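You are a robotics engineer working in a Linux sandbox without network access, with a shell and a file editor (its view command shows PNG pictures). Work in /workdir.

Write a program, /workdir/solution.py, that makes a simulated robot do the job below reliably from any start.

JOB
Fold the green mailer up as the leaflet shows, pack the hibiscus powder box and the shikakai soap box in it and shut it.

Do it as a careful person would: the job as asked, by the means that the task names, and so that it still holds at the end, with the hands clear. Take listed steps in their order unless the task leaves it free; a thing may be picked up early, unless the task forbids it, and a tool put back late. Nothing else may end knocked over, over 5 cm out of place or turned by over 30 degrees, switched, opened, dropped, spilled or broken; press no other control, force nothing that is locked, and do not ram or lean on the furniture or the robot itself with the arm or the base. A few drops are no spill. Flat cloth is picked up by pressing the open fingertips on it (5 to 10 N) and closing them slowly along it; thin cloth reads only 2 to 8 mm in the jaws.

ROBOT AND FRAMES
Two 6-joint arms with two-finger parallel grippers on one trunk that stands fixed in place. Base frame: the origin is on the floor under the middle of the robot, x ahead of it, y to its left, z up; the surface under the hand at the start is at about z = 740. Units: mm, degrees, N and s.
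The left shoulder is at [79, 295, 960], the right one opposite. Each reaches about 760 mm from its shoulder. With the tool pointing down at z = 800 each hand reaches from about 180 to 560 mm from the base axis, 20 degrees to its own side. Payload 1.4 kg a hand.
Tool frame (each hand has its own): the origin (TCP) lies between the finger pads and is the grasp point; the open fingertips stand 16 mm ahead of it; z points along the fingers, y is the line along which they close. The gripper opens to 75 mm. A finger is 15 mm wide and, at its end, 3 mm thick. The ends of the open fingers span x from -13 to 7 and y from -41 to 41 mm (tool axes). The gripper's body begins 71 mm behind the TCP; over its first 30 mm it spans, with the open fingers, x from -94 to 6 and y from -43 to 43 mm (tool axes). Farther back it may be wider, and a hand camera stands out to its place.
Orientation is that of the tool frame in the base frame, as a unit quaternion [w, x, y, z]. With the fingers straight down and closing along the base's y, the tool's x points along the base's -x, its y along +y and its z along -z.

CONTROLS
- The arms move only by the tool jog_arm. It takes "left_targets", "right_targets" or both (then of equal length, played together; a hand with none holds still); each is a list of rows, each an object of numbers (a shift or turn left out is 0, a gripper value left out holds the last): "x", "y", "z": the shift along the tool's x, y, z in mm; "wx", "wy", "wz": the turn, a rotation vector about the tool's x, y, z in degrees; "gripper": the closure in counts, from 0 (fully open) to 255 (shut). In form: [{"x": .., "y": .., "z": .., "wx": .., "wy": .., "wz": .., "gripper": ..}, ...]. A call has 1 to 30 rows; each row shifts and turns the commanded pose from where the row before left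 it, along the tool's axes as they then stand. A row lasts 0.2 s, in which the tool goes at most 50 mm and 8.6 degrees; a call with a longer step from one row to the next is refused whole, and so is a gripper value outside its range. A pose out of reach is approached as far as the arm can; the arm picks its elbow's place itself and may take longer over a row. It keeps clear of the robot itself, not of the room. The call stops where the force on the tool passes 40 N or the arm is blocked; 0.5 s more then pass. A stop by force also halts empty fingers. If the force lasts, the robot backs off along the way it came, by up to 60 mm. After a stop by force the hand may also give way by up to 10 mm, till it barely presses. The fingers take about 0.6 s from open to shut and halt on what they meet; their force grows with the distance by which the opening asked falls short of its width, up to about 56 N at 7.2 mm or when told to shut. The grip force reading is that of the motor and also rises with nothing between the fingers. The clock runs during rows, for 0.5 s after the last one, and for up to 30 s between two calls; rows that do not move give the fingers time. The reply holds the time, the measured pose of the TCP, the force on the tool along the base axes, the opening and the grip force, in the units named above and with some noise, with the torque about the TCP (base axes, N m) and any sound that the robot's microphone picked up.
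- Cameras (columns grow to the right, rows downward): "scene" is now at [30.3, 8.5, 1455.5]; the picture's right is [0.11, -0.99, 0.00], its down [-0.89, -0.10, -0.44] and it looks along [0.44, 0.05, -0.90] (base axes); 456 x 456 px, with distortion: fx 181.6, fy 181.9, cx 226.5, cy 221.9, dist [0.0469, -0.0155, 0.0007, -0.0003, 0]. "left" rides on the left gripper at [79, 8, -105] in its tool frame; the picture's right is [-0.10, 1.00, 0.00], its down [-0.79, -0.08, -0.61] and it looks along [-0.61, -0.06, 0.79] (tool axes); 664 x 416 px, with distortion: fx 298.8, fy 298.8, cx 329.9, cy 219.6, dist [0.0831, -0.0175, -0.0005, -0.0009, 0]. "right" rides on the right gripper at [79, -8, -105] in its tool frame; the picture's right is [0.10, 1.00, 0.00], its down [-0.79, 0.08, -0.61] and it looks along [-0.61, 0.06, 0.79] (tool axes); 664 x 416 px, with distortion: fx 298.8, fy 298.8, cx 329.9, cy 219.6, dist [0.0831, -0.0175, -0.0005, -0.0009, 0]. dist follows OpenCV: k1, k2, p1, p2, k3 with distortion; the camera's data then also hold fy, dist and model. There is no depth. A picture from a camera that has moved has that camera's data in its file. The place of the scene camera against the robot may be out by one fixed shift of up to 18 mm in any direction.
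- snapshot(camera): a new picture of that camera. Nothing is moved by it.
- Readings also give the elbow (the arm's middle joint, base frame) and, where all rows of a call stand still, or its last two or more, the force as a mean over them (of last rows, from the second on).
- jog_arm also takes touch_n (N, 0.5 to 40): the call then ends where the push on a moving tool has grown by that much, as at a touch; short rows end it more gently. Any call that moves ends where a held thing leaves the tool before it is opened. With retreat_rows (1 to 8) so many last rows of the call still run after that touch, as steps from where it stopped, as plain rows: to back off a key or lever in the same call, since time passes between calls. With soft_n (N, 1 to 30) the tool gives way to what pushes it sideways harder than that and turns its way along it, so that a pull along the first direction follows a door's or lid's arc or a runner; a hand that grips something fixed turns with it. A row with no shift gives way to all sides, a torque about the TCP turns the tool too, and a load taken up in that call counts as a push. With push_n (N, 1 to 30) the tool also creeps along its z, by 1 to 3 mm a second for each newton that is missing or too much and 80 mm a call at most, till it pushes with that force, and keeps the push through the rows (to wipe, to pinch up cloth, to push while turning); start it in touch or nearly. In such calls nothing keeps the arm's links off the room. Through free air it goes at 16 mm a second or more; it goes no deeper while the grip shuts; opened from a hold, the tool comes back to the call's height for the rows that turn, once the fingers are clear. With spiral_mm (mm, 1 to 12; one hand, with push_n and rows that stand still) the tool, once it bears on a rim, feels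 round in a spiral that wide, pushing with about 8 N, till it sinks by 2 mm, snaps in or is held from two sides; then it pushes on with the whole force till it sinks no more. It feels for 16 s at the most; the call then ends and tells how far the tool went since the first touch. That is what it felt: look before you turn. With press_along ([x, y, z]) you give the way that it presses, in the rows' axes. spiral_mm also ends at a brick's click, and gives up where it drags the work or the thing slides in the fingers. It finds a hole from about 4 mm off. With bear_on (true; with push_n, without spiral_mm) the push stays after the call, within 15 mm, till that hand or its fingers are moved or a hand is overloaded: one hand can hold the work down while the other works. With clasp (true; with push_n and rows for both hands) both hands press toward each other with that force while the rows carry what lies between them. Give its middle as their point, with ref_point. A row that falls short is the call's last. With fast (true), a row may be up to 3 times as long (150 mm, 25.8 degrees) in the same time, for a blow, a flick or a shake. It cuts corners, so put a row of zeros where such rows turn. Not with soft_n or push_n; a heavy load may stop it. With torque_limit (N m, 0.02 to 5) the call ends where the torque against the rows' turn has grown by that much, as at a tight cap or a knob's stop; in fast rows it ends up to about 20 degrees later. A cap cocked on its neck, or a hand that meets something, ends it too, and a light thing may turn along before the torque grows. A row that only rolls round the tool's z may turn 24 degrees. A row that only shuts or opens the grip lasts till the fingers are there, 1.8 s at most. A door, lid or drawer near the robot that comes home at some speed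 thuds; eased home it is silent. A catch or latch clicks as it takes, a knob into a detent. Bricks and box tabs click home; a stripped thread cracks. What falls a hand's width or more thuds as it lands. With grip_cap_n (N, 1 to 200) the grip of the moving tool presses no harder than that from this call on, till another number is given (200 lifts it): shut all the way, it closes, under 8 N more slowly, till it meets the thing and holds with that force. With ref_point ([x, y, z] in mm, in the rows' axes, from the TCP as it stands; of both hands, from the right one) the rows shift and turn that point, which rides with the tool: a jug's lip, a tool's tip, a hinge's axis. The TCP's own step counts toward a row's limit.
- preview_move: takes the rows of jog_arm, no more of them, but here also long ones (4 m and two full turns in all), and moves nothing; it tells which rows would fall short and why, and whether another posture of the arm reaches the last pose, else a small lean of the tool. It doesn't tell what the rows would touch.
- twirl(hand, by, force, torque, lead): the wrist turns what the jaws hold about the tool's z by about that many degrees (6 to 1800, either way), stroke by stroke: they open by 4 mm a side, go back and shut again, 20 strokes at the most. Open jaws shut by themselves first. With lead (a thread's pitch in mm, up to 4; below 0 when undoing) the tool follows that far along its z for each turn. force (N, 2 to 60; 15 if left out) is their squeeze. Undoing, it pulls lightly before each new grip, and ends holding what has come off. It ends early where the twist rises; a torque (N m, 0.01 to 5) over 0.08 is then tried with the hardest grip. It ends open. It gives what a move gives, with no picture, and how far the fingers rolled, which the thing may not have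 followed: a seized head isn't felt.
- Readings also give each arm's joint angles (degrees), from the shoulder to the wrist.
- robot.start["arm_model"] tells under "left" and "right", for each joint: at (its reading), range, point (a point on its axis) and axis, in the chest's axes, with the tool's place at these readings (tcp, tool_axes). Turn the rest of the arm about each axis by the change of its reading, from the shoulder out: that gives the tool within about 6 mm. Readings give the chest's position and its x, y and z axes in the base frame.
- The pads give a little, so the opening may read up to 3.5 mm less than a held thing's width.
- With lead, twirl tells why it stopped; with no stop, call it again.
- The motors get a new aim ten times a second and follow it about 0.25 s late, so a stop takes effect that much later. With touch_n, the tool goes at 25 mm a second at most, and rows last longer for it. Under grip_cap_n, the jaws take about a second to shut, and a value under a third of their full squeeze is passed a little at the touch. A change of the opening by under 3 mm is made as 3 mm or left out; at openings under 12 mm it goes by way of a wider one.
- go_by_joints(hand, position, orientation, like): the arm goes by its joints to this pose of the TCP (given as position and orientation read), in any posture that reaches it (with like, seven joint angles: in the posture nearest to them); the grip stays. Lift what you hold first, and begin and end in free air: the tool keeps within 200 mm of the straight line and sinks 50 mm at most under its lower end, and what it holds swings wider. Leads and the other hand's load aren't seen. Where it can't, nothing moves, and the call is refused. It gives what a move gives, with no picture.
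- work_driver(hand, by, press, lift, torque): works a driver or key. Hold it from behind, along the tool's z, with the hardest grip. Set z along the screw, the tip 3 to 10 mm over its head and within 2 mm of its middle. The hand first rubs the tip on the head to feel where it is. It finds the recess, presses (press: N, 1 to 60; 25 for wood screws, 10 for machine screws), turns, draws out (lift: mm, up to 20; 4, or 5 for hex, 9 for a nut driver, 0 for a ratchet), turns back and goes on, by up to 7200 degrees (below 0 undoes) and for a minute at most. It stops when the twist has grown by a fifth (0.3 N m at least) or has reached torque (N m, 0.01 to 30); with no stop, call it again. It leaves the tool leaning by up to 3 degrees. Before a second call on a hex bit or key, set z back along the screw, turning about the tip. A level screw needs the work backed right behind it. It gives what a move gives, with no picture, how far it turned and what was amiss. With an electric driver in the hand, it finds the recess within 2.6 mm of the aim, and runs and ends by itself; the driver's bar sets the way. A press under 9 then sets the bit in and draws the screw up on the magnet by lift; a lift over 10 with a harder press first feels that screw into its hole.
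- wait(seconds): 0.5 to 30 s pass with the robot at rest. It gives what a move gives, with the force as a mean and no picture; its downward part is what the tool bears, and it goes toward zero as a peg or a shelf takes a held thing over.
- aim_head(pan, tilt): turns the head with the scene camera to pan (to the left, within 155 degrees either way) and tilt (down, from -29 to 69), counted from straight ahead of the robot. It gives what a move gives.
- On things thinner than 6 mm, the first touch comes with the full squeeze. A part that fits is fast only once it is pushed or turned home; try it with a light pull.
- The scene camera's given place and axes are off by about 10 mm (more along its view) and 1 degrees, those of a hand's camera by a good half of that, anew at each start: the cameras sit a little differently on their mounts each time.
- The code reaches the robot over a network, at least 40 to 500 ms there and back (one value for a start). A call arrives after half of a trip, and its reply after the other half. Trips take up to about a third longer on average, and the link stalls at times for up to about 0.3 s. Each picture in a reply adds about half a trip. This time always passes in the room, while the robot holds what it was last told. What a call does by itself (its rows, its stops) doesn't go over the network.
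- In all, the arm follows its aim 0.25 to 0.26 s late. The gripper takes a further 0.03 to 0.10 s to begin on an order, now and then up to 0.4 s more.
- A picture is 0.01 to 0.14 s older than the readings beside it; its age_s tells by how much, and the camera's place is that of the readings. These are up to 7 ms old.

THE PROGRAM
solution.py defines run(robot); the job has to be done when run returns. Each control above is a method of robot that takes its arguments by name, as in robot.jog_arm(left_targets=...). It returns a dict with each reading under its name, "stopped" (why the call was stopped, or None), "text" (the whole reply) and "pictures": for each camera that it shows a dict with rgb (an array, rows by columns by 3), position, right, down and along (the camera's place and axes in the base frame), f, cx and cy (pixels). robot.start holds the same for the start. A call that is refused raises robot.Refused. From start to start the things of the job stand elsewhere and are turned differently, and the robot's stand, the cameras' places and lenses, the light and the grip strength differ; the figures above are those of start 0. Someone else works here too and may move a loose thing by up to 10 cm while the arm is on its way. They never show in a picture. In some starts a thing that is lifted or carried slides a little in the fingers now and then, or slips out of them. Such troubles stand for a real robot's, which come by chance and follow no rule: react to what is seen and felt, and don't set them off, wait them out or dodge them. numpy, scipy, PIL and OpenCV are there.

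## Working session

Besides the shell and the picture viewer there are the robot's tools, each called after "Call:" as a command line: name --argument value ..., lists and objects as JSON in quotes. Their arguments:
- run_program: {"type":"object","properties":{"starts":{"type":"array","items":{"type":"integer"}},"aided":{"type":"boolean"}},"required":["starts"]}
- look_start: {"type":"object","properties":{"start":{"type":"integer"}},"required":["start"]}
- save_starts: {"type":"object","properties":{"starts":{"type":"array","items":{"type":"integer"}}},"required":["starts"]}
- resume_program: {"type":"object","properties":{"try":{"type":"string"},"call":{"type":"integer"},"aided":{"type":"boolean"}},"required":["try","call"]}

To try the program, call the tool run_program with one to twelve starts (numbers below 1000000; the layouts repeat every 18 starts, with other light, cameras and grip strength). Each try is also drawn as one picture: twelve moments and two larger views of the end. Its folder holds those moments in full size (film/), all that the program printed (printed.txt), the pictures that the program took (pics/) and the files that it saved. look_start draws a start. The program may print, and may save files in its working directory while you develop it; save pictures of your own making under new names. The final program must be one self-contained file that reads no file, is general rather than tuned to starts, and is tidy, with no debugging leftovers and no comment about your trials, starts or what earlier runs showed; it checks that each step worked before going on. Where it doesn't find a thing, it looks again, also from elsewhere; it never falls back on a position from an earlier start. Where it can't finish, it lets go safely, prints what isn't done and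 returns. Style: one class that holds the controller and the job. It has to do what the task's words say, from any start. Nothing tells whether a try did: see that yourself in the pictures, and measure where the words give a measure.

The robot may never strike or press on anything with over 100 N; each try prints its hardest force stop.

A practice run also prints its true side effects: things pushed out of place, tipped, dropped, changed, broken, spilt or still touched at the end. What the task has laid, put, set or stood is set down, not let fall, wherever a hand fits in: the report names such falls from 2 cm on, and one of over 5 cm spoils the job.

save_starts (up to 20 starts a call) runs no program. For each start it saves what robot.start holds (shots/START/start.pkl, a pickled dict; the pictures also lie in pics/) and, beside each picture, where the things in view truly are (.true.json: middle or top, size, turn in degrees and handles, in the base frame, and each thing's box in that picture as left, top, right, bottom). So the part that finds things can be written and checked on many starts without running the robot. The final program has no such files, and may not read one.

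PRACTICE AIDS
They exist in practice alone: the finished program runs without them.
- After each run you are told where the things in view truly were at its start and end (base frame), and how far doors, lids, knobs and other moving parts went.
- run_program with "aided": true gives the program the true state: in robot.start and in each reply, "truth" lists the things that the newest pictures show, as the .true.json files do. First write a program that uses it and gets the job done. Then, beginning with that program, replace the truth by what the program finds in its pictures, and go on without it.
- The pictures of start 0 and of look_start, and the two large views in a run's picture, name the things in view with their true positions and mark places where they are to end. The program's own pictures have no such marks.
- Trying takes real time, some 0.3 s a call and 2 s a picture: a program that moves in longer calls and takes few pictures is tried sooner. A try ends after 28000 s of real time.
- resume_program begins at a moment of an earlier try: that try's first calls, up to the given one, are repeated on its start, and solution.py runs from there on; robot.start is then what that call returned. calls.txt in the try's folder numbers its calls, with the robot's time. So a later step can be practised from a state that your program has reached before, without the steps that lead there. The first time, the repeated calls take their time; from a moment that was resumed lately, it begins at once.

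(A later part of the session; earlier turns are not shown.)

Call:
run_program --starts '[307,308,309,311,312,313,314,315,316,317,318,319]' --aided true

```text
start 307: the program ran to its end; ended at 1957 s after 829 calls; force stops 0; side effects: none; picture: runs/110_start307/film.png
truly, at the start (base frame, mm): green mailer middle [467.0, -44.0, 741.0], turned -109.0 degrees; hibiscus powder box middle [455.0, 336.0, 749.0], turned -143.0 degrees; green mailer inside top [471.0, -45.0, 743.0], turned -109.0 degrees; shikakai soap box middle [368.0, 225.0, 749.0], turned -47.0 degrees; green mailer right front ear middle [347.0, -124.0, 741.0], turned to -0.0 degrees (shut 90.0, open 0.0); green mailer front wall middle [384.0, -15.0, 741.0], turned to 0.0 degrees (shut 90.0, open 0.0); green mailer right outer wall middle [426.0, -162.0, 741.0], turned to -0.0 degrees (shut 90.0, open 0.0); green mailer left front ear middle [423.0, 93.0, 741.0], turned to -0.0 degrees (shut 90.0, open 0.0); green mailer right wall top middle [414.0, -195.0, 741.0], turned to 0.0 degrees (shut 90.0, open 0.0); green mailer right inner wall middle [403.0, -227.0, 741.0], turned to 0.0 degrees (shut 90.0, open 0.0); green mailer left outer wall middle [508.0, 74.0, 741.0], turned to -0.0 degrees (shut 90.0, open 0.0); green mailer right back ear middle [511.0, -181.0, 741.0], turned to 0.0 degrees (shut 90.0, open 0.0); green mailer left wall top middle [520.0, 107.0, 741.0], turned to 0.0 degrees (shut 90.0, open 0.0); green mailer back wall middle [550.0, -73.0, 741.0], turned to -0.0 degrees (shut 90.0, open 0.0); green mailer left inner wall middle [531.0, 139.0, 741.0], turned to 0.0 degrees (shut 90.0, open 0.0); green mailer left back ear middle [587.0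, 36.0, 741.0], turned to 0.0 degrees (shut 90.0, open 0.0)
truly, at the end (base frame, mm): green mailer right wall top middle [422.0, -64.0, 805.0], turned to 79.9 degrees (shut 90.0, open 0.0); green mailer left wall top middle [486.0, 104.0, 805.0], turned to 81.4 degrees (shut 90.0, open 0.0); green mailer right outer wall middle [421.0, -67.0, 773.0], turned to 89.6 degrees (shut 90.0, open 0.0); green mailer right inner wall middle [424.0, -61.0, 775.0], turned to 99.3 degrees (shut 90.0, open 0.0); green mailer right lid wing middle [426.0, -57.0, 779.0], turned to 90.1 degrees (shut 90.0, open 0.0); green mailer front wall middle [401.0, 40.0, 773.0], turned to 89.3 degrees (shut 90.0, open 0.0); green mailer tuck flap middle [404.0, 39.0, 772.0], turned to 88.3 degrees (shut 90.0, open 0.0); green mailer left lid wing middle [484.0, 95.0, 779.0], turned to 93.1 degrees (shut 90.0, open 0.0); green mailer left outer wall middle [487.0, 107.0, 773.0], turned to 89.6 degrees (shut 90.0, open 0.0); green mailer left inner wall middle [485.0, 101.0, 775.0], turned to 97.9 degrees (shut 90.0, open 0.0); green mailer lid middle [455.0, 20.0, 802.0], turned to 91.3 degrees (shut 90.0, open 0.0); folded uniform shorts middle [428.0, -567.0, 763.0], turned -90.0 degrees; folded uniform shorts middle [416.0, -576.0, 747.0], turned -91.0 degrees
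truly, parts that move: green mailer right front ear turns from 90 (shut) to 0 (open) degrees: -0 at the start, -27 to 161.7 on the way, 89.5 at the end; green mailer front wall turns from 90 (shut) to 0 (open) degrees: 0 at the start, 0 to 147.6 on the way, 89.3 at the end; green mailer right outer wall turns from 90 (shut) to 0 (open) degrees: -0 at the start, -0.2 to 90.6 on the way, 89.6 at the end; green mailer left front ear turns from 90 (shut) to 0 (open) degrees: -0 at the start, -27 to 158.9 on the way, 89.5 at the end; green mailer right wall top turns from 90 (shut) to 0 (open) degrees: 0 at the start, -2.2 to 95.6 on the way, 79.9 at the end; green mailer right inner wall turns from 90 (shut) to 0 (open) degrees: 0 at the start, -0.1 to 110.6 on the way, 99.3 at the end; green mailer left outer wall turns from 90 (shut) to 0 (open) degrees: -0 at the start, -0.4 to 90.4 on the way, 89.6 at the end; green mailer right back ear turns from 90 (shut) to 0 (open) degrees: 0 at the start, -16.3 to 145.2 on the way, 89.5 at the end

start 308: the program ran to its end; ended at 2279 s after 997 calls; force stops 0; side effects: hair mailer lid is still touched; hair mailer flap is still touched; hair mailer left dust is still touched; picture: runs/110_start308/film.png
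truly, at the start (base frame, mm): green mailer middle [307.0, -14.0, 741.0], turned -108.0 degrees; hibiscus powder box middle [332.0, 311.0, 749.0], turned -19.0 degrees; green mailer inside top [311.0, -16.0, 743.0], turned -108.0 degrees; shikakai soap box middle [278.0, 212.0, 749.0], turned -140.0 degrees; green mailer front wall middle [224.0, 12.0, 741.0], turned to 0.0 degrees (shut 90.0, open 0.0); green mailer right front ear middle [190.0, -97.0, 741.0], turned to -0.0 degrees (shut 90.0, open 0.0); green mailer right outer wall middle [269.0, -133.0, 741.0], turned to -0.0 degrees (shut 90.0, open 0.0); green mailer back wall middle [391.0, -41.0, 741.0], turned to -0.0 degrees (shut 90.0, open 0.0); green mailer right wall top middle [258.0, -167.0, 741.0], turned to 0.0 degrees (shut 90.0, open 0.0); green mailer left inner wall middle [367.0, 170.0, 741.0], turned to 0.0 degrees (shut 90.0, open 0.0); green mailer left front ear middle [260.0, 122.0, 741.0], turned to -0.0 degrees (shut 90.0, open 0.0); green mailer left outer wall middle [345.0, 105.0, 741.0], turned to -0.0 degrees (shut 90.0, open 0.0); green mailer right back ear middle [355.0, -150.0, 741.0], turned to 0.0 degrees (shut 90.0, open 0.0); green mailer left wall top middle [356.0, 138.0, 741.0], turned to 0.0 degrees (shut 90.0, open 0.0); green mailer right inner wall middle [248.0, -199.0, 741.0], turned to 0.0 degrees (shut 90.0, open 0.0); green mailer left back ear middle [425.0, 69.0, 741.0], turned to 0.0 degrees (shut 90.0, open 0.0)
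truly, at the end (base frame, mm): green mailer middle [345.0, 236.0, 872.0], turned -8.0 degrees; hibiscus powder box middle [397.0, 215.0, 895.0], turned 87.0 degrees; green mailer inside top [345.0, 239.0, 875.0], turned -8.0 degrees; shikakai soap box middle [349.0, 217.0, 879.0], turned -93.0 degrees; green mailer left lid wing middle [227.0, 264.0, 977.0], turned to 74.3 degrees (shut 90.0, open 0.0); green mailer tuck flap middle [292.0, 275.0, 1080.0], turned to 3.3 degrees (shut 90.0, open 0.0); green mailer lid middle [314.0, 274.0, 1000.0], turned to -17.8 degrees (shut 90.0, open 0.0); green mailer left wall top middle [241.0, 230.0, 905.0], turned to 93.8 degrees (shut 90.0, open 0.0); green mailer left back ear middle [252.0, 269.0, 885.0], turned to 89.5 degrees (shut 90.0, open 0.0); green mailer back wall middle [339.0, 281.0, 919.0], turned to 89.1 degrees (shut 90.0, open 0.0); green mailer left inner wall middle [254.0, 238.0, 877.0], turned to 85.6 degrees (shut 90.0, open 0.0); green mailer left outer wall middle [247.0, 239.0, 876.0], turned to 89.6 degrees (shut 90.0, open 0.0); green mailer right lid wing middle [389.0, 240.0, 1023.0], turned to 91.0 degrees (shut 90.0, open 0.0); green mailer front wall middle [334.0, 173.0, 883.0], turned to 90.4 degrees (shut 90.0, open 0.0); green mailer right wall top middle [412.0, 205.0, 954.0], turned to 78.4 degrees (shut 90.0, open 0.0); green mailer right inner wall middle [418.0, 215.0, 926.0], turned to 100.8 degrees (shut 90.0, open 0.0)
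truly, parts that move: green mailer front wall turns from 90 (shut) to 0 (open) degrees: 0 at the start, 0 to 144.7 on the way, 90.4 at the end; green mailer right front ear turns from 90 (shut) to 0 (open) degrees: -0 at the start, -18.9 to 159.2 on the way, 89.5 at the end; green mailer right outer wall turns from 90 (shut) to 0 (open) degrees: -0 at the start, -0.1 to 90.5 on the way, 89.7 at the end; green mailer back wall turns from 90 (shut) to 0 (open) degrees: -0 at the start, -0.1 to 92.4 on the way, 89.1 at the end; green mailer right wall top turns from 90 (shut) to 0 (open) degrees: 0 at the start, -2.2 to 88.2 on the way, 78.4 at the end; green mailer left inner wall turns from 90 (shut) to 0 (open) degrees: 0 at the start, 0 to 106.6 on the way, 85.6 at the end; green mailer left front ear turns from 90 (shut) to 0 (open) degrees: -0 at the start, -18.9 to 164.5 on the way, 89.5 at the end; green mailer left outer wall turns from 90 (shut) to 0 (open) degrees: -0 at the start, -0.1 to 90.4 on the way, 89.6 at the end
Not finished (the mailer cannot be made out): the lid is not shut

start 309: the program ran to its end; ended at 2150 s after 976 calls; force stops 0; side effects: none; picture: runs/110_start309/film.png
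truly, at the start (base frame, mm): green mailer middle [320.0, -160.0, 741.0], turned -121.0 degrees; hibiscus powder box middle [612.0, -16.0, 749.0], turned -25.0 degrees; green mailer inside top [324.0, -162.0, 743.0], turned -121.0 degrees; shikakai soap box middle [559.0, 166.0, 749.0], turned 109.0 degrees; green mailer right back ear middle [336.0, -303.0, 741.0], turned to 0.0 degrees (shut 90.0, open 0.0); green mailer right outer wall middle [256.0, -268.0, 741.0], turned to -0.0 degrees (shut 90.0, open 0.0); green mailer back wall middle [396.0, -205.0, 741.0], turned to -0.0 degrees (shut 90.0, open 0.0); green mailer right wall top middle [238.0, -298.0, 741.0], turned to 0.0 degrees (shut 90.0, open 0.0); green mailer right inner wall middle [221.0, -327.0, 741.0], turned to 0.0 degrees (shut 90.0, open 0.0); green mailer right front ear middle [187.0, -215.0, 741.0], turned to -0.0 degrees (shut 90.0, open 0.0); green mailer right lid wing middle [416.0, -340.0, 741.0], turned to 0.0 degrees (shut 90.0, open 0.0); green mailer front wall middle [245.0, -115.0, 741.0], turned to 0.0 degrees (shut 90.0, open 0.0); green mailer lid middle [470.0, -250.0, 741.0], turned to -0.0 degrees (shut 90.0, open 0.0); green mailer left back ear middle [453.0, -106.0, 741.0], turned to 0.0 degrees (shut 90.0, open 0.0); green mailer left outer wall middle [384.0, -53.0, 741.0], turned to -0.0 degrees (shut 90.0, open 0.0); green mailer left lid wing middle [524.0, -159.0, 741.0], turned to 0.0 degrees (shut 90.0, open 0.0)
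truly, at the end (base frame, mm): green mailer right front ear middle [443.0, -138.0, 772.0], turned to 89.5 degrees (shut 90.0, open 0.0); green mailer right wall top middle [474.0, -129.0, 805.0], turned to 80.6 degrees (shut 90.0, open 0.0); green mailer front wall middle [394.0, -59.0, 773.0], turned to 89.2 degrees (shut 90.0, open 0.0); green mailer left wall top middle [423.0, 44.0, 805.0], turned to 81.2 degrees (shut 90.0, open 0.0); green mailer tuck flap middle [397.0, -58.0, 772.0], turned to 88.4 degrees (shut 90.0, open 0.0); green mailer right lid wing middle [472.0, -121.0, 779.0], turned to 90.4 degrees (shut 90.0, open 0.0); green mailer right outer wall middle [475.0, -132.0, 773.0], turned to 89.6 degrees (shut 90.0, open 0.0); green mailer right inner wall middle [473.0, -125.0, 775.0], turned to 98.7 degrees (shut 90.0, open 0.0); green mailer lid middle [449.0, -43.0, 802.0], turned to 91.2 degrees (shut 90.0, open 0.0); green mailer left outer wall middle [422.0, 47.0, 773.0], turned to 89.6 degrees (shut 90.0, open 0.0); green mailer left inner wall middle [424.0, 40.0, 775.0], turned to 98.1 degrees (shut 90.0, open 0.0); green mailer left lid wing middle [426.0, 36.0, 779.0], turned to 91.4 degrees (shut 90.0, open 0.0); folded uniform shorts middle [-28.0, -492.0, 763.0], turned -135.0 degrees; uniform shorts middle [193.0, -619.0, 767.0], its own corners (two of the hem, then the upper outer ends) [[220.0, -641.0, 746.0], [230.0, -648.0, 753.0], [161.0, -671.0, 745.0], [114.0, -564.0, 747.0]], the middle of its top edge [79.0, -647.0, 749.0], 34% lying open; folded uniform shorts middle [-43.0, -489.0, 747.0], turned -136.0 degrees; washing tray middle [182.0, -628.0, 762.0], turned -135.0 degrees
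truly, parts that move: green mailer right back ear turns from 90 (shut) to 0 (open) degrees: 0 at the start, -19.8 to 142 on the way, 89.5 at the end; green mailer right outer wall turns from 90 (shut) to 0 (open) degrees: -0 at the start, -0.1 to 90.5 on the way, 89.6 at the end; green mailer back wall turns from 90 (shut) to 0 (open) degrees: -0 at the start, -0.1 to 92.4 on the way, 91.2 at the end; green mailer right wall top turns from 90 (shut) to 0 (open) degrees: 0 at the start, -2.4 to 98.4 on the way, 80.6 at the end; green mailer right inner wall turns from 90 (shut) to 0 (open) degrees: 0 at the start, 0 to 111.7 on the way, 98.7 at the end; green mailer right front ear turns from 90 (shut) to 0 (open) degrees: -0 at the start, -19.9 to 158.9 on the way, 89.5 at the end; green mailer right lid wing turns from 90 (shut) to 0 (open) degrees: 0 at the start, 0 to 153.7 on the way, 90.4 at the end; green mailer front wall turns from 90 (shut) to 0 (open) degrees: 0 at the start, 0 to 145.1 on the way, 89.2 at the end

start 311: the program ran to its end; ended at 2577 s after 1157 calls; force stops 0; side effects: none; picture: runs/110_start311/film.png
truly, at the start (base frame, mm): green mailer middle [382.0, -173.0, 741.0], turned 140.0 degrees; hibiscus powder box middle [564.0, 13.0, 749.0], turned 111.0 degrees; green mailer inside top [379.0, -177.0, 743.0], turned 140.0 degrees; shikakai soap box middle [405.0, 106.0, 749.0], turned -162.0 degrees; green mailer back wall middle [325.0, -241.0, 741.0], turned to -0.0 degrees (shut 90.0, open 0.0); green mailer right inner wall middle [233.0, -49.0, 741.0], turned to 0.0 degrees (shut 90.0, open 0.0); green mailer right front ear middle [349.0, -33.0, 741.0], turned to -0.0 degrees (shut 90.0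, open 0.0); green mailer right back ear middle [238.0, -166.0, 741.0], turned to 0.0 degrees (shut 90.0, open 0.0); green mailer right wall top middle [259.0, -71.0, 741.0], turned to 0.0 degrees (shut 90.0, open 0.0); green mailer lid middle [270.0, -307.0, 741.0], turned to -0.0 degrees (shut 90.0, open 0.0); green mailer right outer wall middle [286.0, -93.0, 741.0], turned to -0.0 degrees (shut 90.0, open 0.0); green mailer left back ear middle [415.0, -314.0, 741.0], turned to 0.0 degrees (shut 90.0, open 0.0); green mailer front wall middle [438.0, -106.0, 741.0], turned to 0.0 degrees (shut 90.0, open 0.0); green mailer left outer wall middle [478.0, -254.0, 741.0], turned to -0.0 degrees (shut 90.0, open 0.0); green mailer right lid wing middle [189.0, -240.0, 741.0], turned to 0.0 degrees (shut 90.0, open 0.0); green mailer left lid wing middle [351.0, -375.0, 741.0], turned to 0.0 degrees (shut 90.0, open 0.0)
truly, at the end (base frame, mm): green mailer right front ear middle [446.0, -157.0, 772.0], turned to 89.5 degrees (shut 90.0, open 0.0); green mailer right wall top middle [476.0, -147.0, 805.0], turned to 80.2 degrees (shut 90.0, open 0.0); green mailer front wall middle [393.0, -80.0, 773.0], turned to 89.2 degrees (shut 90.0, open 0.0); green mailer tuck flap middle [396.0, -79.0, 772.0], turned to 88.4 degrees (shut 90.0, open 0.0); green mailer right lid wing middle [474.0, -138.0, 779.0], turned to 93.4 degrees (shut 90.0, open 0.0); green mailer right inner wall middle [475.0, -143.0, 775.0], turned to 99.0 degrees (shut 90.0, open 0.0); green mailer right outer wall middle [477.0, -150.0, 773.0], turned to 89.6 degrees (shut 90.0, open 0.0); green mailer lid middle [447.0, -62.0, 802.0], turned to 91.2 degrees (shut 90.0, open 0.0); green mailer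 left wall top middle [417.0, 24.0, 805.0], turned to 82.0 degrees (shut 90.0, open 0.0); green mailer left outer wall middle [416.0, 27.0, 773.0], turned to 89.6 degrees (shut 90.0, open 0.0); green mailer left inner wall middle [419.0, 20.0, 774.0], turned to 97.3 degrees (shut 90.0, open 0.0); green mailer left lid wing middle [421.0, 15.0, 779.0], turned to 92.8 degrees (shut 90.0, open 0.0); mailer leaflet middle [590.0, -424.0, 873.0], turned -135.0 degrees; green mailer back wall middle [499.0, -43.0, 773.0], turned to 91.2 degrees (shut 90.0, open 0.0)
truly, parts that move: green mailer back wall turns from 90 (shut) to 0 (open) degrees: -0 at the start, -0.1 to 92.4 on the way, 91.2 at the end; green mailer right inner wall turns from 90 (shut) to 0 (open) degrees: 0 at the start, -0.2 to 109.7 on the way, 99 at the end; green mailer right front ear turns from 90 (shut) to 0 (open) degrees: -0 at the start, -21 to 164.6 on the way, 89.5 at the end; green mailer right back ear turns from 90 (shut) to 0 (open) degrees: 0 at the start, -13.9 to 146.6 on the way, 89.5 at the end; green mailer right wall top turns from 90 (shut) to 0 (open) degrees: 0 at the start, -2.5 to 95.1 on the way, 80.2 at the end; green mailer lid turns from 90 (shut) to 0 (open) degrees: -0 at the start, -1.4 to 91.2 on the way, 91.2 at the end; green mailer right outer wall turns from 90 (shut) to 0 (open) degrees: -0 at the start, -0.6 to 90.6 on the way, 89.6 at the end; green mailer left back ear turns from 90 (shut) to 0 (open) degrees: 0 at the start, -13.9 to 141.6 on the way, 89.5 at the end

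start 312: the program ran to its end; ended at 2264 s after 906 calls; force stops 0; side effects: none; picture: runs/110_start312/film.png
truly, at the start (base frame, mm): green mailer middle [432.0, -152.0, 741.0], turned 119.0 degrees; hibiscus powder box middle [472.0, 302.0, 749.0], turned 44.0 degrees; green mailer inside top [429.0, -154.0, 743.0], turned 119.0 degrees; shikakai soap box middle [348.0, 223.0, 749.0], turned -91.0 degrees; green mailer right inner wall middle [338.0, 18.0, 741.0], turned to 0.0 degrees (shut 90.0, open 0.0); green mailer right back ear middle [301.0, -94.0, 741.0], turned to 0.0 degrees (shut 90.0, open 0.0); green mailer back wall middle [355.0, -195.0, 741.0], turned to -0.0 degrees (shut 90.0, open 0.0); green mailer right lid wing middle [229.0, -145.0, 741.0], turned to 0.0 degrees (shut 90.0, open 0.0); green mailer right wall top middle [355.0, -12.0, 741.0], turned to 0.0 degrees (shut 90.0, open 0.0); green mailer lid middle [280.0, -237.0, 741.0], turned to -0.0 degrees (shut 90.0, open 0.0); green mailer right outer wall middle [372.0, -43.0, 741.0], turned to -0.0 degrees (shut 90.0, open 0.0); green mailer right front ear middle [453.0, -10.0, 741.0], turned to -0.0 degrees (shut 90.0, open 0.0); green mailer tuck flap middle [207.0, -277.0, 741.0], turned to -0.0 degrees (shut 90.0, open 0.0); green mailer left back ear middle [412.0, -295.0, 741.0], turned to 0.0 degrees (shut 90.0, open 0.0); green mailer left lid wing middle [331.0, -329.0, 741.0], turned to 0.0 degrees (shut 90.0, open 0.0); green mailer front wall middle [509.0, -110.0, 741.0], turned to 0.0 degrees (shut 90.0, open 0.0)
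truly, at the end (base frame, mm): green mailer middle [477.0, 20.0, 741.0], turned -72.0 degrees; green mailer left wall top middle [449.0, 105.0, 805.0], turned to 80.8 degrees (shut 90.0, open 0.0); green mailer left outer wall middle [448.0, 109.0, 773.0], turned to 89.6 degrees (shut 90.0, open 0.0); green mailer left inner wall middle [450.0, 102.0, 775.0], turned to 98.5 degrees (shut 90.0, open 0.0); green mailer left lid wing middle [453.0, 96.0, 779.0], turned to 93.6 degrees (shut 90.0, open 0.0); green mailer right wall top middle [505.0, -66.0, 805.0], turned to 80.7 degrees (shut 90.0, open 0.0); green mailer lid middle [477.0, 20.0, 802.0], turned to 91.1 degrees (shut 90.0, open 0.0); green mailer front wall middle [423.0, 2.0, 773.0], turned to 89.2 degrees (shut 90.0, open 0.0); green mailer tuck flap middle [426.0, 3.0, 772.0], turned to 88.5 degrees (shut 90.0, open 0.0); green mailer right outer wall middle [506.0, -69.0, 773.0], turned to 89.6 degrees (shut 90.0, open 0.0); green mailer right lid wing middle [503.0, -58.0, 779.0], turned to 91.2 degrees (shut 90.0, open 0.0); green mailer right inner wall middle [504.0, -62.0, 775.0], turned to 98.5 degrees (shut 90.0, open 0.0); folded uniform shorts middle [378.0, -617.0, 763.0], turned -90.0 degrees
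truly, parts that move: green mailer right inner wall turns from 90 (shut) to 0 (open) degrees: 0 at the start, -0.1 to 112.2 on the way, 98.5 at the end; green mailer right back ear turns from 90 (shut) to 0 (open) degrees: 0 at the start, -14.9 to 144.7 on the way, 89.5 at the end; green mailer back wall turns from 90 (shut) to 0 (open) degrees: -0 at the start, -0.1 to 92.4 on the way, 91.2 at the end; green mailer right lid wing turns from 90 (shut) to 0 (open) degrees: 0 at the start, 0 to 154.9 on the way, 91.2 at the end; green mailer right wall top turns from 90 (shut) to 0 (open) degrees: 0 at the start, -2.6 to 98.1 on the way, 80.7 at the end; green mailer lid turns from 90 (shut) to 0 (open) degrees: -0 at the start, -1.6 to 91.2 on the way, 91.1 at the end; green mailer right outer wall turns from 90 (shut) to 0 (open) degrees: -0 at the start, -0.1 to 90.5 on the way, 89.6 at the end; green mailer right front ear turns from 90 (shut) to 0 (open) degrees: -0 at the start, -22.2 to 157.6 on the way, 89.5 at the end

start 313: the program ran to its end; ended at 2152 s after 920 calls; force stops 0; side effects: none; picture: runs/110_start313/film.png
truly, at the start (base frame, mm): green mailer middle [287.0, -96.0, 741.0], turned -145.0 degrees; hibiscus powder box middle [584.0, -135.0, 749.0], turned 93.0 degrees; green mailer inside top [289.0, -99.0, 743.0], turned -145.0 degrees; shikakai soap box middle [493.0, 98.0, 749.0], turned -2.0 degrees; green mailer lid middle [387.0, -239.0, 741.0], turned to -0.0 degrees (shut 90.0, open 0.0); green mailer back wall middle [337.0, -168.0, 741.0], turned to -0.0 degrees (shut 90.0, open 0.0); green mailer left front ear middle [331.0, 41.0, 741.0], turned to -0.0 degrees (shut 90.0, open 0.0); green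 mailer right lid wing middle [301.0, -299.0, 741.0], turned to 0.0 degrees (shut 90.0, open 0.0); green mailer right back ear middle [243.0, -233.0, 741.0], turned to 0.0 degrees (shut 90.0, open 0.0); green mailer tuck flap middle [435.0, -306.0, 741.0], turned to -0.0 degrees (shut 90.0, open 0.0); green mailer left lid wing middle [473.0, -178.0, 741.0], turned to 0.0 degrees (shut 90.0, open 0.0); green mailer left back ear middle [431.0, -101.0, 741.0], turned to 0.0 degrees (shut 90.0, open 0.0); green mailer front wall middle [236.0, -24.0, 741.0], turned to 0.0 degrees (shut 90.0, open 0.0); green mailer left outer wall middle [389.0, -24.0, 741.0], turned to -0.0 degrees (shut 90.0, open 0.0); green mailer left wall top middle [417.0, -4.0, 741.0], turned to 0.0 degrees (shut 90.0, open 0.0); green mailer left inner wall middle [445.0, 16.0, 741.0], turned to 0.0 degrees (shut 90.0, open 0.0)
truly, at the end (base frame, mm): green mailer left wall top middle [478.0, 122.0, 805.0], turned to 84.7 degrees (shut 90.0, open 0.0); green mailer right wall top middle [411.0, -45.0, 805.0], turned to 80.4 degrees (shut 90.0, open 0.0); green mailer front wall middle [392.0, 60.0, 773.0], turned to 89.2 degrees (shut 90.0, open 0.0); green mailer tuck flap middle [394.0, 59.0, 772.0], turned to 88.4 degrees (shut 90.0, open 0.0); green mailer left lid wing middle [476.0, 114.0, 779.0], turned to 91.1 degrees (shut 90.0, open 0.0); green mailer left outer wall middle [479.0, 126.0, 773.0], turned to 89.6 degrees (shut 90.0, open 0.0); green mailer left inner wall middle [476.0, 119.0, 774.0], turned to 94.6 degrees (shut 90.0, open 0.0); green mailer right outer wall middle [410.0, -48.0, 773.0], turned to 89.6 degrees (shut 90.0, open 0.0); green mailer right inner wall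 middle [412.0, -42.0, 775.0], turned to 98.9 degrees (shut 90.0, open 0.0); green mailer lid middle [445.0, 39.0, 802.0], turned to 91.2 degrees (shut 90.0, open 0.0); mailer leaflet middle [598.0, -427.0, 873.0], turned -134.0 degrees; uniform shorts middle [122.0, -619.0, 767.0], its own corners (two of the hem, then the upper outer ends) [[149.0, -641.0, 746.0], [159.0, -648.0, 753.0], [91.0, -671.0, 745.0], [43.0, -564.0, 747.0]], the middle of its top edge [8.0, -647.0, 749.0], 34% lying open
truly, parts that move: green mailer lid turns from 90 (shut) to 0 (open) degrees: -0 at the start, -2.1 to 91.2 on the way, 91.2 at the end; green mailer back wall turns from 90 (shut) to 0 (open) degrees: -0 at the start, -0.1 to 92.4 on the way, 91.2 at the end; green mailer left front ear turns from 90 (shut) to 0 (open) degrees: -0 at the start, -20.4 to 158.5 on the way, 89.5 at the end; green mailer right lid wing turns from 90 (shut) to 0 (open) degrees: 0 at the start, -0.4 to 156.7 on the way, 93.5 at the end; green mailer right back ear turns from 90 (shut) to 0 (open) degrees: 0 at the start, -19.2 to 145.7 on the way, 89.5 at the end; green mailer tuck flap turns from 90 (shut) to 0 (open) degrees: -0 at the start, -0 to 141.1 on the way, 88.4 at the end; green mailer left lid wing turns from 90 (shut) to 0 (open) degrees: 0 at the start, -3.4 to 154.8 on the way, 91.1 at the end; green mailer left back ear turns from 90 (shut) to 0 (open) degrees: 0 at the start, -19.2 to 144.3 on the way, 89.5 at the end

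start 314: the program ran to its end; ended at 2078 s after 915 calls; force stops 0; side effects: none; picture: runs/110_start314/film.png
truly, at the start (base frame, mm): green mailer middle [321.0, -131.0, 741.0], turned -169.0 degrees; hibiscus powder box middle [611.0, 100.0, 749.0], turned -8.0 degrees; green mailer inside top [321.0, -135.0, 743.0], turned -169.0 degrees; shikakai soap box middle [449.0, 91.0, 749.0], turned -59.0 degrees; green mailer back wall middle [337.0, -218.0, 741.0], turned to -0.0 degrees (shut 90.0, open 0.0); green mailer lid middle [354.0, -302.0, 741.0], turned to -0.0 degrees (shut 90.0, open 0.0); green mailer right back ear middle [224.0, -238.0, 741.0], turned to 0.0 degrees (shut 90.0, open 0.0); green mailer left back ear middle [450.0, -194.0, 741.0], turned to 0.0 degrees (shut 90.0, open 0.0); green mailer front wall middle [304.0, -45.0, 741.0], turned to 0.0 degrees (shut 90.0, open 0.0); green mailer right lid wing middle [251.0, -323.0, 741.0], turned to 0.0 degrees (shut 90.0, open 0.0); green mailer left lid wing middle [457.0, -282.0, 741.0], turned to 0.0 degrees (shut 90.0, open 0.0); green mailer left front ear middle [417.0, -24.0, 741.0], turned to -0.0 degrees (shut 90.0, open 0.0); green mailer right outer wall middle [198.0, -155.0, 741.0], turned to -0.0 degrees (shut 90.0, open 0.0); green mailer left outer wall middle [443.0, -107.0, 741.0], turned to -0.0 degrees (shut 90.0, open 0.0); green mailer tuck flap middle [370.0, -383.0, 741.0], turned to -0.0 degrees (shut 90.0, open 0.0); green mailer left wall top middle [477.0, -100.0, 741.0], turned to 0.0 degrees (shut 90.0, open 0.0)
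truly, at the end (base frame, mm): green mailer left wall top middle [409.0, 66.0, 805.0], turned to 83.3 degrees (shut 90.0, open 0.0); green mailer right wall top middle [459.0, -107.0, 805.0], turned to 80.3 degrees (shut 90.0, open 0.0); green mailer left outer wall middle [408.0, 69.0, 773.0], turned to 89.6 degrees (shut 90.0, open 0.0); green mailer left inner wall middle [410.0, 62.0, 774.0], turned to 96.0 degrees (shut 90.0, open 0.0); green mailer left lid wing middle [412.0, 57.0, 779.0], turned to 93.1 degrees (shut 90.0, open 0.0); green mailer right outer wall middle [460.0, -111.0, 773.0], turned to 89.6 degrees (shut 90.0, open 0.0); green mailer right lid wing middle [457.0, -99.0, 779.0], turned to 91.2 degrees (shut 90.0, open 0.0); green mailer right inner wall middle [458.0, -104.0, 775.0], turned to 98.9 degrees (shut 90.0, open 0.0); green mailer front wall middle [379.0, -37.0, 773.0], turned to 89.2 degrees (shut 90.0, open 0.0); green mailer tuck flap middle [382.0, -36.0, 772.0], turned to 88.4 degrees (shut 90.0, open 0.0); green mailer lid middle [434.0, -21.0, 802.0], turned to 91.2 degrees (shut 90.0, open 0.0); mailer leaflet middle [540.0, -481.0, 873.0], turned -131.0 degrees; uniform shorts middle [122.0, -619.0, 767.0], its own corners (two of the hem, then the upper outer ends) [[149.0, -641.0, 746.0], [159.0, -648.0, 753.0], [91.0, -671.0, 745.0], [43.0, -564.0, 747.0]], the middle of its top edge [8.0, -647.0, 749.0], 34% lying open
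truly, parts that move: green mailer back wall turns from 90 (shut) to 0 (open) degrees: -0 at the start, -0.1 to 92.4 on the way, 91.2 at the end; green mailer lid turns from 90 (shut) to 0 (open) degrees: -0 at the start, -1.7 to 91.2 on the way, 91.2 at the end; green mailer right back ear turns from 90 (shut) to 0 (open) degrees: 0 at the start, -17.9 to 146.7 on the way, 89.5 at the end; green mailer left back ear turns from 90 (shut) to 0 (open) degrees: 0 at the start, -17.9 to 142.9 on the way, 89.5 at the end; green mailer front wall turns from 90 (shut) to 0 (open) degrees: 0 at the start, 0 to 144.7 on the way, 89.2 at the end; green mailer right lid wing turns from 90 (shut) to 0 (open) degrees: 0 at the start, -0.2 to 154.9 on the way, 91.2 at the end; green mailer left lid wing turns from 90 (shut) to 0 (open) degrees: 0 at the start, -0.7 to 155.7 on the way, 93.1 at the end; green mailer left front ear turns from 90 (shut) to 0 (open) degrees: -0 at the start, -18.8 to 164.4 on the way, 89.6 at the end

start 315: the program ran to its end; ended at 2340 s after 849 calls; force stops 1, the hardest at 40 N; side effects: none; picture: runs/110_start315/film.png
truly, at the start (base frame, mm): green mailer middle [365.0, -117.0, 741.0], turned -73.0 degrees; hibiscus powder box middle [602.0, 273.0, 749.0], turned -70.0 degrees; green mailer inside top [369.0, -116.0, 743.0], turned -73.0 degrees; shikakai soap box middle [567.0, 148.0, 749.0], turned 17.0 degrees; green mailer right outer wall middle [402.0, -236.0, 741.0], turned to -0.0 degrees (shut 90.0, open 0.0); green mailer front wall middle [281.0, -143.0, 741.0], turned to 0.0 degrees (shut 90.0, open 0.0); green mailer right front ear middle [316.0, -252.0, 741.0], turned to -0.0 degrees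 (shut 90.0, open 0.0); green mailer right wall top middle [412.0, -270.0, 741.0], turned to 0.0 degrees (shut 90.0, open 0.0); green mailer back wall middle [449.0, -91.0, 741.0], turned to -0.0 degrees (shut 90.0, open 0.0); green mailer right back ear middle [481.0, -201.0, 741.0], turned to 0.0 degrees (shut 90.0, open 0.0); green mailer right inner wall middle [422.0, -303.0, 741.0], turned to 0.0 degrees (shut 90.0, open 0.0); green mailer left outer wall middle [328.0, 2.0, 741.0], turned to -0.0 degrees (shut 90.0, open 0.0); green mailer left front ear middle [248.0, -33.0, 741.0], turned to -0.0 degrees (shut 90.0, open 0.0); green mailer left inner wall middle [307.0, 68.0, 741.0], turned to 0.0 degrees (shut 90.0, open 0.0); green mailer left back ear middle [414.0, 18.0, 741.0], turned to 0.0 degrees (shut 90.0, open 0.0); green mailer lid middle [531.0, -66.0, 741.0], turned to -0.0 degrees (shut 90.0, open 0.0)
truly, at the end (base frame, mm): green mailer left wall top middle [492.0, 140.0, 805.0], turned to 80.6 degrees (shut 90.0, open 0.0); green mailer front wall middle [406.0, 77.0, 773.0], turned to 89.2 degrees (shut 90.0, open 0.0); green mailer tuck flap middle [409.0, 76.0, 772.0], turned to 88.4 degrees (shut 90.0, open 0.0); green mailer left lid wing middle [490.0, 131.0, 779.0], turned to 92.6 degrees (shut 90.0, open 0.0); green mailer left inner wall middle [491.0, 137.0, 775.0], turned to 98.7 degrees (shut 90.0, open 0.0); green mailer left outer wall middle [494.0, 143.0, 773.0], turned to 89.6 degrees (shut 90.0, open 0.0); green mailer right wall top middle [426.0, -27.0, 805.0], turned to 80.9 degrees (shut 90.0, open 0.0); green mailer lid middle [459.0, 56.0, 802.0], turned to 91.2 degrees (shut 90.0, open 0.0); green mailer right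 outer wall middle [425.0, -31.0, 773.0], turned to 89.6 degrees (shut 90.0, open 0.0); green mailer right inner wall middle [427.0, -24.0, 775.0], turned to 98.3 degrees (shut 90.0, open 0.0); folded uniform shorts middle [378.0, -617.0, 763.0], turned -90.0 degrees
truly, parts that move: green mailer right outer wall turns from 90 (shut) to 0 (open) degrees: -0 at the start, -0.2 to 90.5 on the way, 89.6 at the end; green mailer front wall turns from 90 (shut) to 0 (open) degrees: 0 at the start, 0 to 145.5 on the way, 89.2 at the end; green mailer right front ear turns from 90 (shut) to 0 (open) degrees: -0 at the start, -21 to 159.1 on the way, 89.5 at the end; green mailer right wall top turns from 90 (shut) to 0 (open) degrees: 0 at the start, -2.3 to 98.7 on the way, 80.9 at the end; green mailer back wall turns from 90 (shut) to 0 (open) degrees: -0 at the start, -0.1 to 92.4 on the way, 91.2 at the end; green mailer right back ear turns from 90 (shut) to 0 (open) degrees: 0 at the start, -18.2 to 145.6 on the way, 89.5 at the end; green mailer right inner wall turns from 90 (shut) to 0 (open) degrees: 0 at the start, -0.1 to 110.4 on the way, 98.3 at the end; green mailer left outer wall turns from 90 (shut) to 0 (open) degrees: -0 at the start, -0.7 to 90.4 on the way, 89.6 at the end

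start 316: the program ran to its end; ended at 2165 s after 846 calls; force stops 0; side effects: none; picture: runs/110_start316/film.png
truly, at the start (base frame, mm): green mailer middle [458.0, -79.0, 741.0], turned -144.0 degrees; hibiscus powder box middle [381.0, 93.0, 749.0], turned 30.0 degrees; green mailer inside top [460.0, -82.0, 743.0], turned -144.0 degrees; shikakai soap box middle [479.0, 154.0, 749.0], turned 81.0 degrees; green mailer right front ear middle [314.0, -76.0, 741.0], turned to -0.0 degrees (shut 90.0, open 0.0); green mailer right wall top middle [329.0, -173.0, 741.0], turned to 0.0 degrees (shut 90.0, open 0.0); green mailer right outer wall middle [357.0, -152.0, 741.0], turned to -0.0 degrees (shut 90.0, open 0.0); green mailer right inner wall middle [301.0, -193.0, 741.0], turned to 0.0 degrees (shut 90.0, open 0.0); green mailer right back ear middle [416.0, -216.0, 741.0], turned to 0.0 degrees (shut 90.0, open 0.0); green mailer front wall middle [406.0, -8.0, 741.0], turned to 0.0 degrees (shut 90.0, open 0.0); green mailer back wall middle [510.0, -150.0, 741.0], turned to -0.0 degrees (shut 90.0, open 0.0); green mailer left front ear middle [500.0, 59.0, 741.0], turned to -0.0 degrees (shut 90.0, open 0.0); green mailer right lid wing middle [476.0, -282.0, 741.0], turned to 0.0 degrees (shut 90.0, open 0.0); green mailer lid middle [561.0, -220.0, 741.0], turned to -0.0 degrees (shut 90.0, open 0.0); green mailer left outer wall middle [559.0, -5.0, 741.0], turned to -0.0 degrees (shut 90.0, open 0.0); green mailer left back ear middle [602.0, -81.0, 741.0], turned to 0.0 degrees (shut 90.0, open 0.0)
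truly, at the end (base frame, mm): green mailer right wall top middle [420.0, -85.0, 805.0], turned to 80.1 degrees (shut 90.0, open 0.0); green mailer right outer wall middle [419.0, -88.0, 773.0], turned to 89.6 degrees (shut 90.0, open 0.0); green mailer right inner wall middle [422.0, -81.0, 775.0], turned to 99.1 degrees (shut 90.0, open 0.0); green mailer right lid wing middle [424.0, -77.0, 779.0], turned to 91.5 degrees (shut 90.0, open 0.0); green mailer left wall top middle [477.0, 87.0, 805.0], turned to 83.2 degrees (shut 90.0, open 0.0); green mailer front wall middle [395.0, 19.0, 773.0], turned to 89.4 degrees (shut 90.0, open 0.0); green mailer left outer wall middle [478.0, 90.0, 773.0], turned to 89.6 degrees (shut 90.0, open 0.0); green mailer left lid wing middle [475.0, 77.0, 779.0], turned to 94.3 degrees (shut 90.0, open 0.0); green mailer left inner wall middle [476.0, 83.0, 774.0], turned to 96.1 degrees (shut 90.0, open 0.0); green mailer tuck flap middle [397.0, 18.0, 772.0], turned to 88.4 degrees (shut 90.0, open 0.0); green mailer lid middle [449.0, 1.0, 802.0], turned to 91.2 degrees (shut 90.0, open 0.0); folded uniform shorts middle [378.0, -617.0, 763.0], turned -90.0 degrees
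truly, parts that move: green mailer right front ear turns from 90 (shut) to 0 (open) degrees: -0 at the start, -21.4 to 160.7 on the way, 89.5 at the end; green mailer right wall top turns from 90 (shut) to 0 (open) degrees: 0 at the start, -2.7 to 95.5 on the way, 80.1 at the end; green mailer right outer wall turns from 90 (shut) to 0 (open) degrees: -0 at the start, -0.3 to 90.5 on the way, 89.6 at the end; green mailer right inner wall turns from 90 (shut) to 0 (open) degrees: 0 at the start, 0 to 110.7 on the way, 99.1 at the end; green mailer right back ear turns from 90 (shut) to 0 (open) degrees: 0 at the start, -14.5 to 150.7 on the way, 89.5 at the end; green mailer front wall turns from 90 (shut) to 0 (open) degrees: 0 at the start, 0 to 145.7 on the way, 89.4 at the end; green mailer back wall turns from 90 (shut) to 0 (open) degrees: -0 at the start, -0.1 to 92.4 on the way, 91 at the end; green mailer left front ear turns from 90 (shut) to 0 (open) degrees: -0 at the start, -21.4 to 159.7 on the way, 89.5 at the end

start 317: the program ran to its end; ended at 2357 s after 886 calls; force stops 0; side effects: none; picture: runs/110_start317/film.png
truly, at the start (base frame, mm): green mailer middle [461.0, -266.0, 741.0], turned 95.0 degrees; hibiscus powder box middle [598.0, 135.0, 749.0], turned -169.0 degrees; green mailer inside top [457.0, -267.0, 743.0], turned 95.0 degrees; shikakai soap box middle [588.0, -36.0, 749.0], turned -136.0 degrees; green mailer lid middle [287.0, -281.0, 741.0], turned to -0.0 degrees (shut 90.0, open 0.0); green mailer back wall middle [373.0, -274.0, 741.0], turned to -0.0 degrees (shut 90.0, open 0.0); green mailer right lid wing middle [278.0, -176.0, 741.0], turned to 0.0 degrees (shut 90.0, open 0.0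); green mailer tuck flap middle [204.0, -287.0, 741.0], turned to 0.0 degrees (shut 90.0, open 0.0); green mailer left lid wing middle [295.0, -386.0, 741.0], turned to 0.0 degrees (shut 90.0, open 0.0); green mailer right back ear middle [365.0, -159.0, 741.0], turned to 0.0 degrees (shut 90.0, open 0.0); green mailer left back ear middle [384.0, -388.0, 741.0], turned to 0.0 degrees (shut 90.0, open 0.0); green mailer right outer wall middle [450.0, -142.0, 741.0], turned to -0.0 degrees (shut 90.0, open 0.0); green mailer left outer wall middle [471.0, -391.0, 741.0], turned to -0.0 degrees (shut 90.0, open 0.0); green mailer right wall top middle [448.0, -107.0, 741.0], turned to 0.0 degrees (shut 90.0, open 0.0); green mailer left wall top middle [474.0, -426.0, 741.0], turned to 0.0 degrees (shut 90.0, open 0.0); green mailer front wall middle [548.0, -259.0, 741.0], turned to 0.0 degrees (shut 90.0, open 0.0)
truly, at the end (base frame, mm): green mailer right wall top middle [495.0, -131.0, 805.0], turned to 80.5 degrees (shut 90.0, open 0.0); green mailer front wall middle [411.0, -65.0, 773.0], turned to 89.2 degrees (shut 90.0, open 0.0); green mailer tuck flap middle [414.0, -64.0, 772.0], turned to 88.4 degrees (shut 90.0, open 0.0); folded uniform shorts middle [43.0, -492.0, 763.0], turned -135.0 degrees; green mailer left wall top middle [435.0, 39.0, 805.0], turned to 80.8 degrees (shut 90.0, open 0.0); green mailer right lid wing middle [492.0, -122.0, 779.0], turned to 93.3 degrees (shut 90.0, open 0.0); green mailer right outer wall middle [496.0, -134.0, 773.0], turned to 89.6 degrees (shut 90.0, open 0.0); green mailer right inner wall middle [493.0, -128.0, 775.0], turned to 98.7 degrees (shut 90.0, open 0.0); folded uniform shorts middle [27.0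, -489.0, 747.0], turned -136.0 degrees; green mailer lid middle [465.0, -46.0, 802.0], turned to 91.2 degrees (shut 90.0, open 0.0); green mailer left outer wall middle [434.0, 42.0, 773.0], turned to 89.6 degrees (shut 90.0, open 0.0); green mailer left inner wall middle [437.0, 36.0, 775.0], turned to 98.5 degrees (shut 90.0, open 0.0); green mailer left lid wing middle [439.0, 31.0, 779.0], turned to 91.6 degrees (shut 90.0, open 0.0); uniform shorts middle [263.0, -619.0, 767.0], its own corners (two of the hem, then the upper outer ends) [[290.0, -641.0, 746.0], [301.0, -648.0, 753.0], [232.0, -671.0, 745.0], [184.0, -564.0, 747.0]], the middle of its top edge [150.0, -647.0, 749.0], 34% lying open; washing tray middle [253.0, -628.0, 762.0], turned -135.0 degrees
truly, parts that move: green mailer lid turns from 90 (shut) to 0 (open) degrees: -0 at the start, -2.5 to 91.2 on the way, 91.2 at the end; green mailer back wall turns from 90 (shut) to 0 (open) degrees: -0 at the start, -0.1 to 92.4 on the way, 91.2 at the end; green mailer right lid wing turns from 90 (shut) to 0 (open) degrees: 0 at the start, 0 to 156.3 on the way, 93.3 at the end; green mailer tuck flap turns from 90 (shut) to 0 (open) degrees: 0 at the start, 0 to 137.3 on the way, 88.4 at the end; green mailer left lid wing turns from 90 (shut) to 0 (open) degrees: 0 at the start, -6.1 to 153.3 on the way, 91.6 at the end; green mailer right back ear turns from 90 (shut) to 0 (open) degrees: 0 at the start, -13.6 to 149.2 on the way, 89.5 at the end; green mailer left back ear turns from 90 (shut) to 0 (open) degrees: 0 at the start, -13.6 to 147.4 on the way, 89.5 at the end; green mailer right outer wall turns from 90 (shut) to 0 (open) degrees: -0 at the start, -0.2 to 90.5 on the way, 89.6 at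 the end

start 318: the program ran to its end; ended at 1943 s after 820 calls; force stops 0; side effects: none; picture: runs/110_start318/film.png
truly, at the start (base frame, mm): green mailer middle [317.0, -98.0, 741.0], turned -108.0 degrees; hibiscus powder box middle [682.0, 15.0, 749.0], turned -136.0 degrees; green mailer inside top [321.0, -99.0, 743.0], turned -108.0 degrees; shikakai soap box middle [516.0, 36.0, 749.0], turned 60.0 degrees; green mailer left inner wall middle [377.0, 87.0, 741.0], turned to 0.0 degrees (shut 90.0, open 0.0); green mailer left wall top middle [367.0, 54.0, 741.0], turned to 0.0 degrees (shut 90.0, open 0.0); green mailer left front ear middle [270.0, 38.0, 741.0], turned to -0.0 degrees (shut 90.0, open 0.0); green mailer left outer wall middle [356.0, 21.0, 741.0], turned to -0.0 degrees (shut 90.0, open 0.0); green mailer right outer wall middle [279.0, -217.0, 741.0], turned to -0.0 degrees (shut 90.0, open 0.0); green mailer back wall middle [401.0, -125.0, 741.0], turned to -0.0 degrees (shut 90.0, open 0.0); green mailer front wall middle [234.0, -71.0, 741.0], turned to 0.0 degrees (shut 90.0, open 0.0); green mailer right back ear middle [364.0, -234.0, 741.0], turned to 0.0 degrees (shut 90.0, open 0.0); green mailer right front ear middle [199.0, -181.0, 741.0], turned to -0.0 degrees (shut 90.0, open 0.0); green mailer right wall top middle [268.0, -250.0, 741.0], turned to 0.0 degrees (shut 90.0, open 0.0); green mailer right inner wall middle [257.0, -283.0, 741.0], turned to 0.0 degrees (shut 90.0, open 0.0); green mailer left back ear middle [435.0, -16.0, 741.0], turned to 0.0 degrees (shut 90.0, open 0.0)
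truly, at the end (base frame, mm): green mailer middle [426.0, -139.0, 797.0], turned -52.0 degrees; hibiscus powder box middle [517.0, 72.0, 749.0], turned -137.0 degrees; green mailer inside top [428.0, -138.0, 794.0], turned -52.0 degrees; shikakai soap box middle [565.0, 220.0, 749.0], turned 40.0 degrees; green mailer front wall middle [445.0, -125.0, 858.0], turned to 89.4 degrees (shut 90.0, open 0.0); green mailer left inner wall middle [399.0, -51.0, 802.0], turned to 97.3 degrees (shut 90.0, open 0.0); green mailer left outer wall middle [394.0, -46.0, 802.0], turned to 89.6 degrees (shut 90.0, open 0.0); green mailer right inner wall middle [505.0, -187.0, 802.0], turned to 98.6 degrees (shut 90.0, open 0.0); green mailer right outer wall middle [508.0, -194.0, 802.0], turned to 89.6 degrees (shut 90.0, open 0.0); green mailer left wall top middle [421.0, -29.0, 806.0], turned to 81.9 degrees (shut 90.0, open 0.0); green mailer right wall top middle [531.0, -172.0, 806.0], turned to 80.7 degrees (shut 90.0, open 0.0); green mailer back wall middle [457.0, -115.0, 745.0], turned to 89.8 degrees (shut 90.0, open 0.0); mailer leaflet middle [607.0, -418.0, 873.0], turned -133.0 degrees; green mailer left lid wing middle [460.0, 20.0, 758.0], turned to 4.5 degrees (shut 90.0, open 0.0); uniform shorts middle [122.0, -619.0, 767.0], its own corners (two of the hem, then the upper outer ends) [[149.0, -641.0, 746.0], [159.0, -648.0, 753.0], [91.0, -671.0, 745.0], [43.0, -564.0, 747.0]], the middle of its top edge [8.0, -647.0, 749.0], 34% lying open
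truly, parts that move: green mailer left inner wall turns from 90 (shut) to 0 (open) degrees: 0 at the start, 0 to 107 on the way, 97.3 at the end; green mailer left wall top turns from 90 (shut) to 0 (open) degrees: 0 at the start, -2.5 to 98.8 on the way, 81.9 at the end; green mailer left front ear turns from 90 (shut) to 0 (open) degrees: -0 at the start, -19 to 160.9 on the way, 89.6 at the end; green mailer left outer wall turns from 90 (shut) to 0 (open) degrees: -0 at the start, -0.1 to 90.4 on the way, 89.6 at the end; green mailer right outer wall turns from 90 (shut) to 0 (open) degrees: -0 at the start, -0.3 to 90.5 on the way, 89.6 at the end; green mailer back wall turns from 90 (shut) to 0 (open) degrees: -0 at the start, -0.1 to 91.7 on the way, 89.8 at the end; green mailer front wall turns from 90 (shut) to 0 (open) degrees: 0 at the start, 0 to 144.8 on the way, 89.4 at the end; green mailer right back ear turns from 90 (shut) to 0 (open) degrees: 0 at the start, -17.6 to 144.8 on the way, 89.5 at the end
Not finished (the mailer cannot be made out): the hibiscus powder box is not packed; the shikakai soap box is not packed; the right wing is not in; the left wing is not in; the lid is not shut

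start 319: the program ran to its end; ended at 2031 s after 861 calls; force stops 0; side effects: none; picture: runs/110_start319/film.png
truly, at the start (base frame, mm): green mailer middle [409.0, -35.0, 741.0], turned -80.0 degrees; hibiscus powder box middle [502.0, 205.0, 749.0], turned 17.0 degrees; green mailer inside top [413.0, -35.0, 743.0], turned -80.0 degrees; shikakai soap box middle [372.0, 252.0, 749.0], turned -177.0 degrees; green mailer left inner wall middle [376.0, 156.0, 741.0], turned to 0.0 degrees (shut 90.0, open 0.0); green mailer left wall top middle [382.0, 122.0, 741.0], turned to 0.0 degrees (shut 90.0, open 0.0); folded uniform shorts middle [378.0, -617.0, 763.0], turned -90.0 degrees; green mailer left outer wall middle [388.0, 88.0, 741.0], turned to -0.0 degrees (shut 90.0, open 0.0); folded uniform shorts middle [366.0, -626.0, 747.0], turned -91.0 degrees; green mailer left back ear middle [475.0, 93.0, 741.0], turned to 0.0 degrees (shut 90.0, open 0.0); green mailer left front ear middle [304.0, 63.0, 741.0], turned to -0.0 degrees (shut 90.0, open 0.0); green mailer left lid wing middle [563.0, 98.0, 741.0], turned to 0.0 degrees (shut 90.0, open 0.0); green mailer back wall middle [496.0, -20.0, 741.0], turned to -0.0 degrees (shut 90.0, open 0.0); uniform shorts middle [624.0, -551.0, 767.0], its own corners (two of the hem, then the upper outer ends) [[659.0, -547.0, 746.0], [671.0, -545.0, 753.0], [639.0, -610.0, 745.0], [529.0, -568.0, 747.0]], the middle of its top edge [564.0, -651.0, 749.0], 34% lying open; green mailer right inner wall middle [442.0, -226.0, 741.0], turned to 0.0 degrees (shut 90.0, open 0.0); green mailer front wall middle [323.0, -50.0, 741.0], turned to 0.0 degrees (shut 90.0, open 0.0)
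truly, at the end (base frame, mm): green mailer middle [431.0, -21.0, 741.0], turned -69.0 degrees; green mailer left wall top middle [399.0, 63.0, 805.0], turned to 81.0 degrees (shut 90.0, open 0.0); green mailer right wall top middle [463.0, -106.0, 805.0], turned to 80.1 degrees (shut 90.0, open 0.0); green mailer left outer wall middle [398.0, 66.0, 773.0], turned to 89.6 degrees (shut 90.0, open 0.0); green mailer left inner wall middle [400.0, 59.0, 775.0], turned to 98.2 degrees (shut 90.0, open 0.0); green mailer left lid wing middle [403.0, 54.0, 779.0], turned to 94.9 degrees (shut 90.0, open 0.0); green mailer front wall middle [378.0, -42.0, 773.0], turned to 89.2 degrees (shut 90.0, open 0.0); green mailer tuck flap middle [381.0, -41.0, 772.0], turned to 88.4 degrees (shut 90.0, open 0.0); green mailer right lid wing middle [461.0, -97.0, 779.0], turned to 91.5 degrees (shut 90.0, open 0.0); green mailer right outer wall middle [464.0, -109.0, 773.0], turned to 89.6 degrees (shut 90.0, open 0.0); green mailer right inner wall middle [462.0, -102.0, 775.0], turned to 99.1 degrees (shut 90.0, open 0.0); green mailer lid middle [431.0, -21.0, 802.0], turned to 91.2 degrees (shut 90.0, open 0.0); folded uniform shorts middle [378.0, -617.0, 763.0], turned -90.0 degrees
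truly, parts that move: green mailer left inner wall turns from 90 (shut) to 0 (open) degrees: 0 at the start, -0.1 to 108.2 on the way, 98.2 at the end; green mailer left wall top turns from 90 (shut) to 0 (open) degrees: 0 at the start, -2.7 to 99.1 on the way, 81 at the end; green mailer left outer wall turns from 90 (shut) to 0 (open) degrees: -0 at the start, -0.6 to 90.4 on the way, 89.6 at the end; green mailer left back ear turns from 90 (shut) to 0 (open) degrees: 0 at the start, -17.7 to 147.2 on the way, 89.5 at the end; green mailer left front ear turns from 90 (shut) to 0 (open) degrees: -0 at the start, -22.3 to 157 on the way, 89.5 at the end; green mailer left lid wing turns from 90 (shut) to 0 (open) degrees: 0 at the start, -3.5 to 158.7 on the way, 94.9 at the end; green mailer back wall turns from 90 (shut) to 0 (open) degrees: -0 at the start, -0.1 to 92.4 on the way, 91.2 at the end; green mailer right inner wall turns from 90 (shut) to 0 (open) degrees: 0 at the start, -0.2 to 111.8 on the way, 99.1 at the end
```

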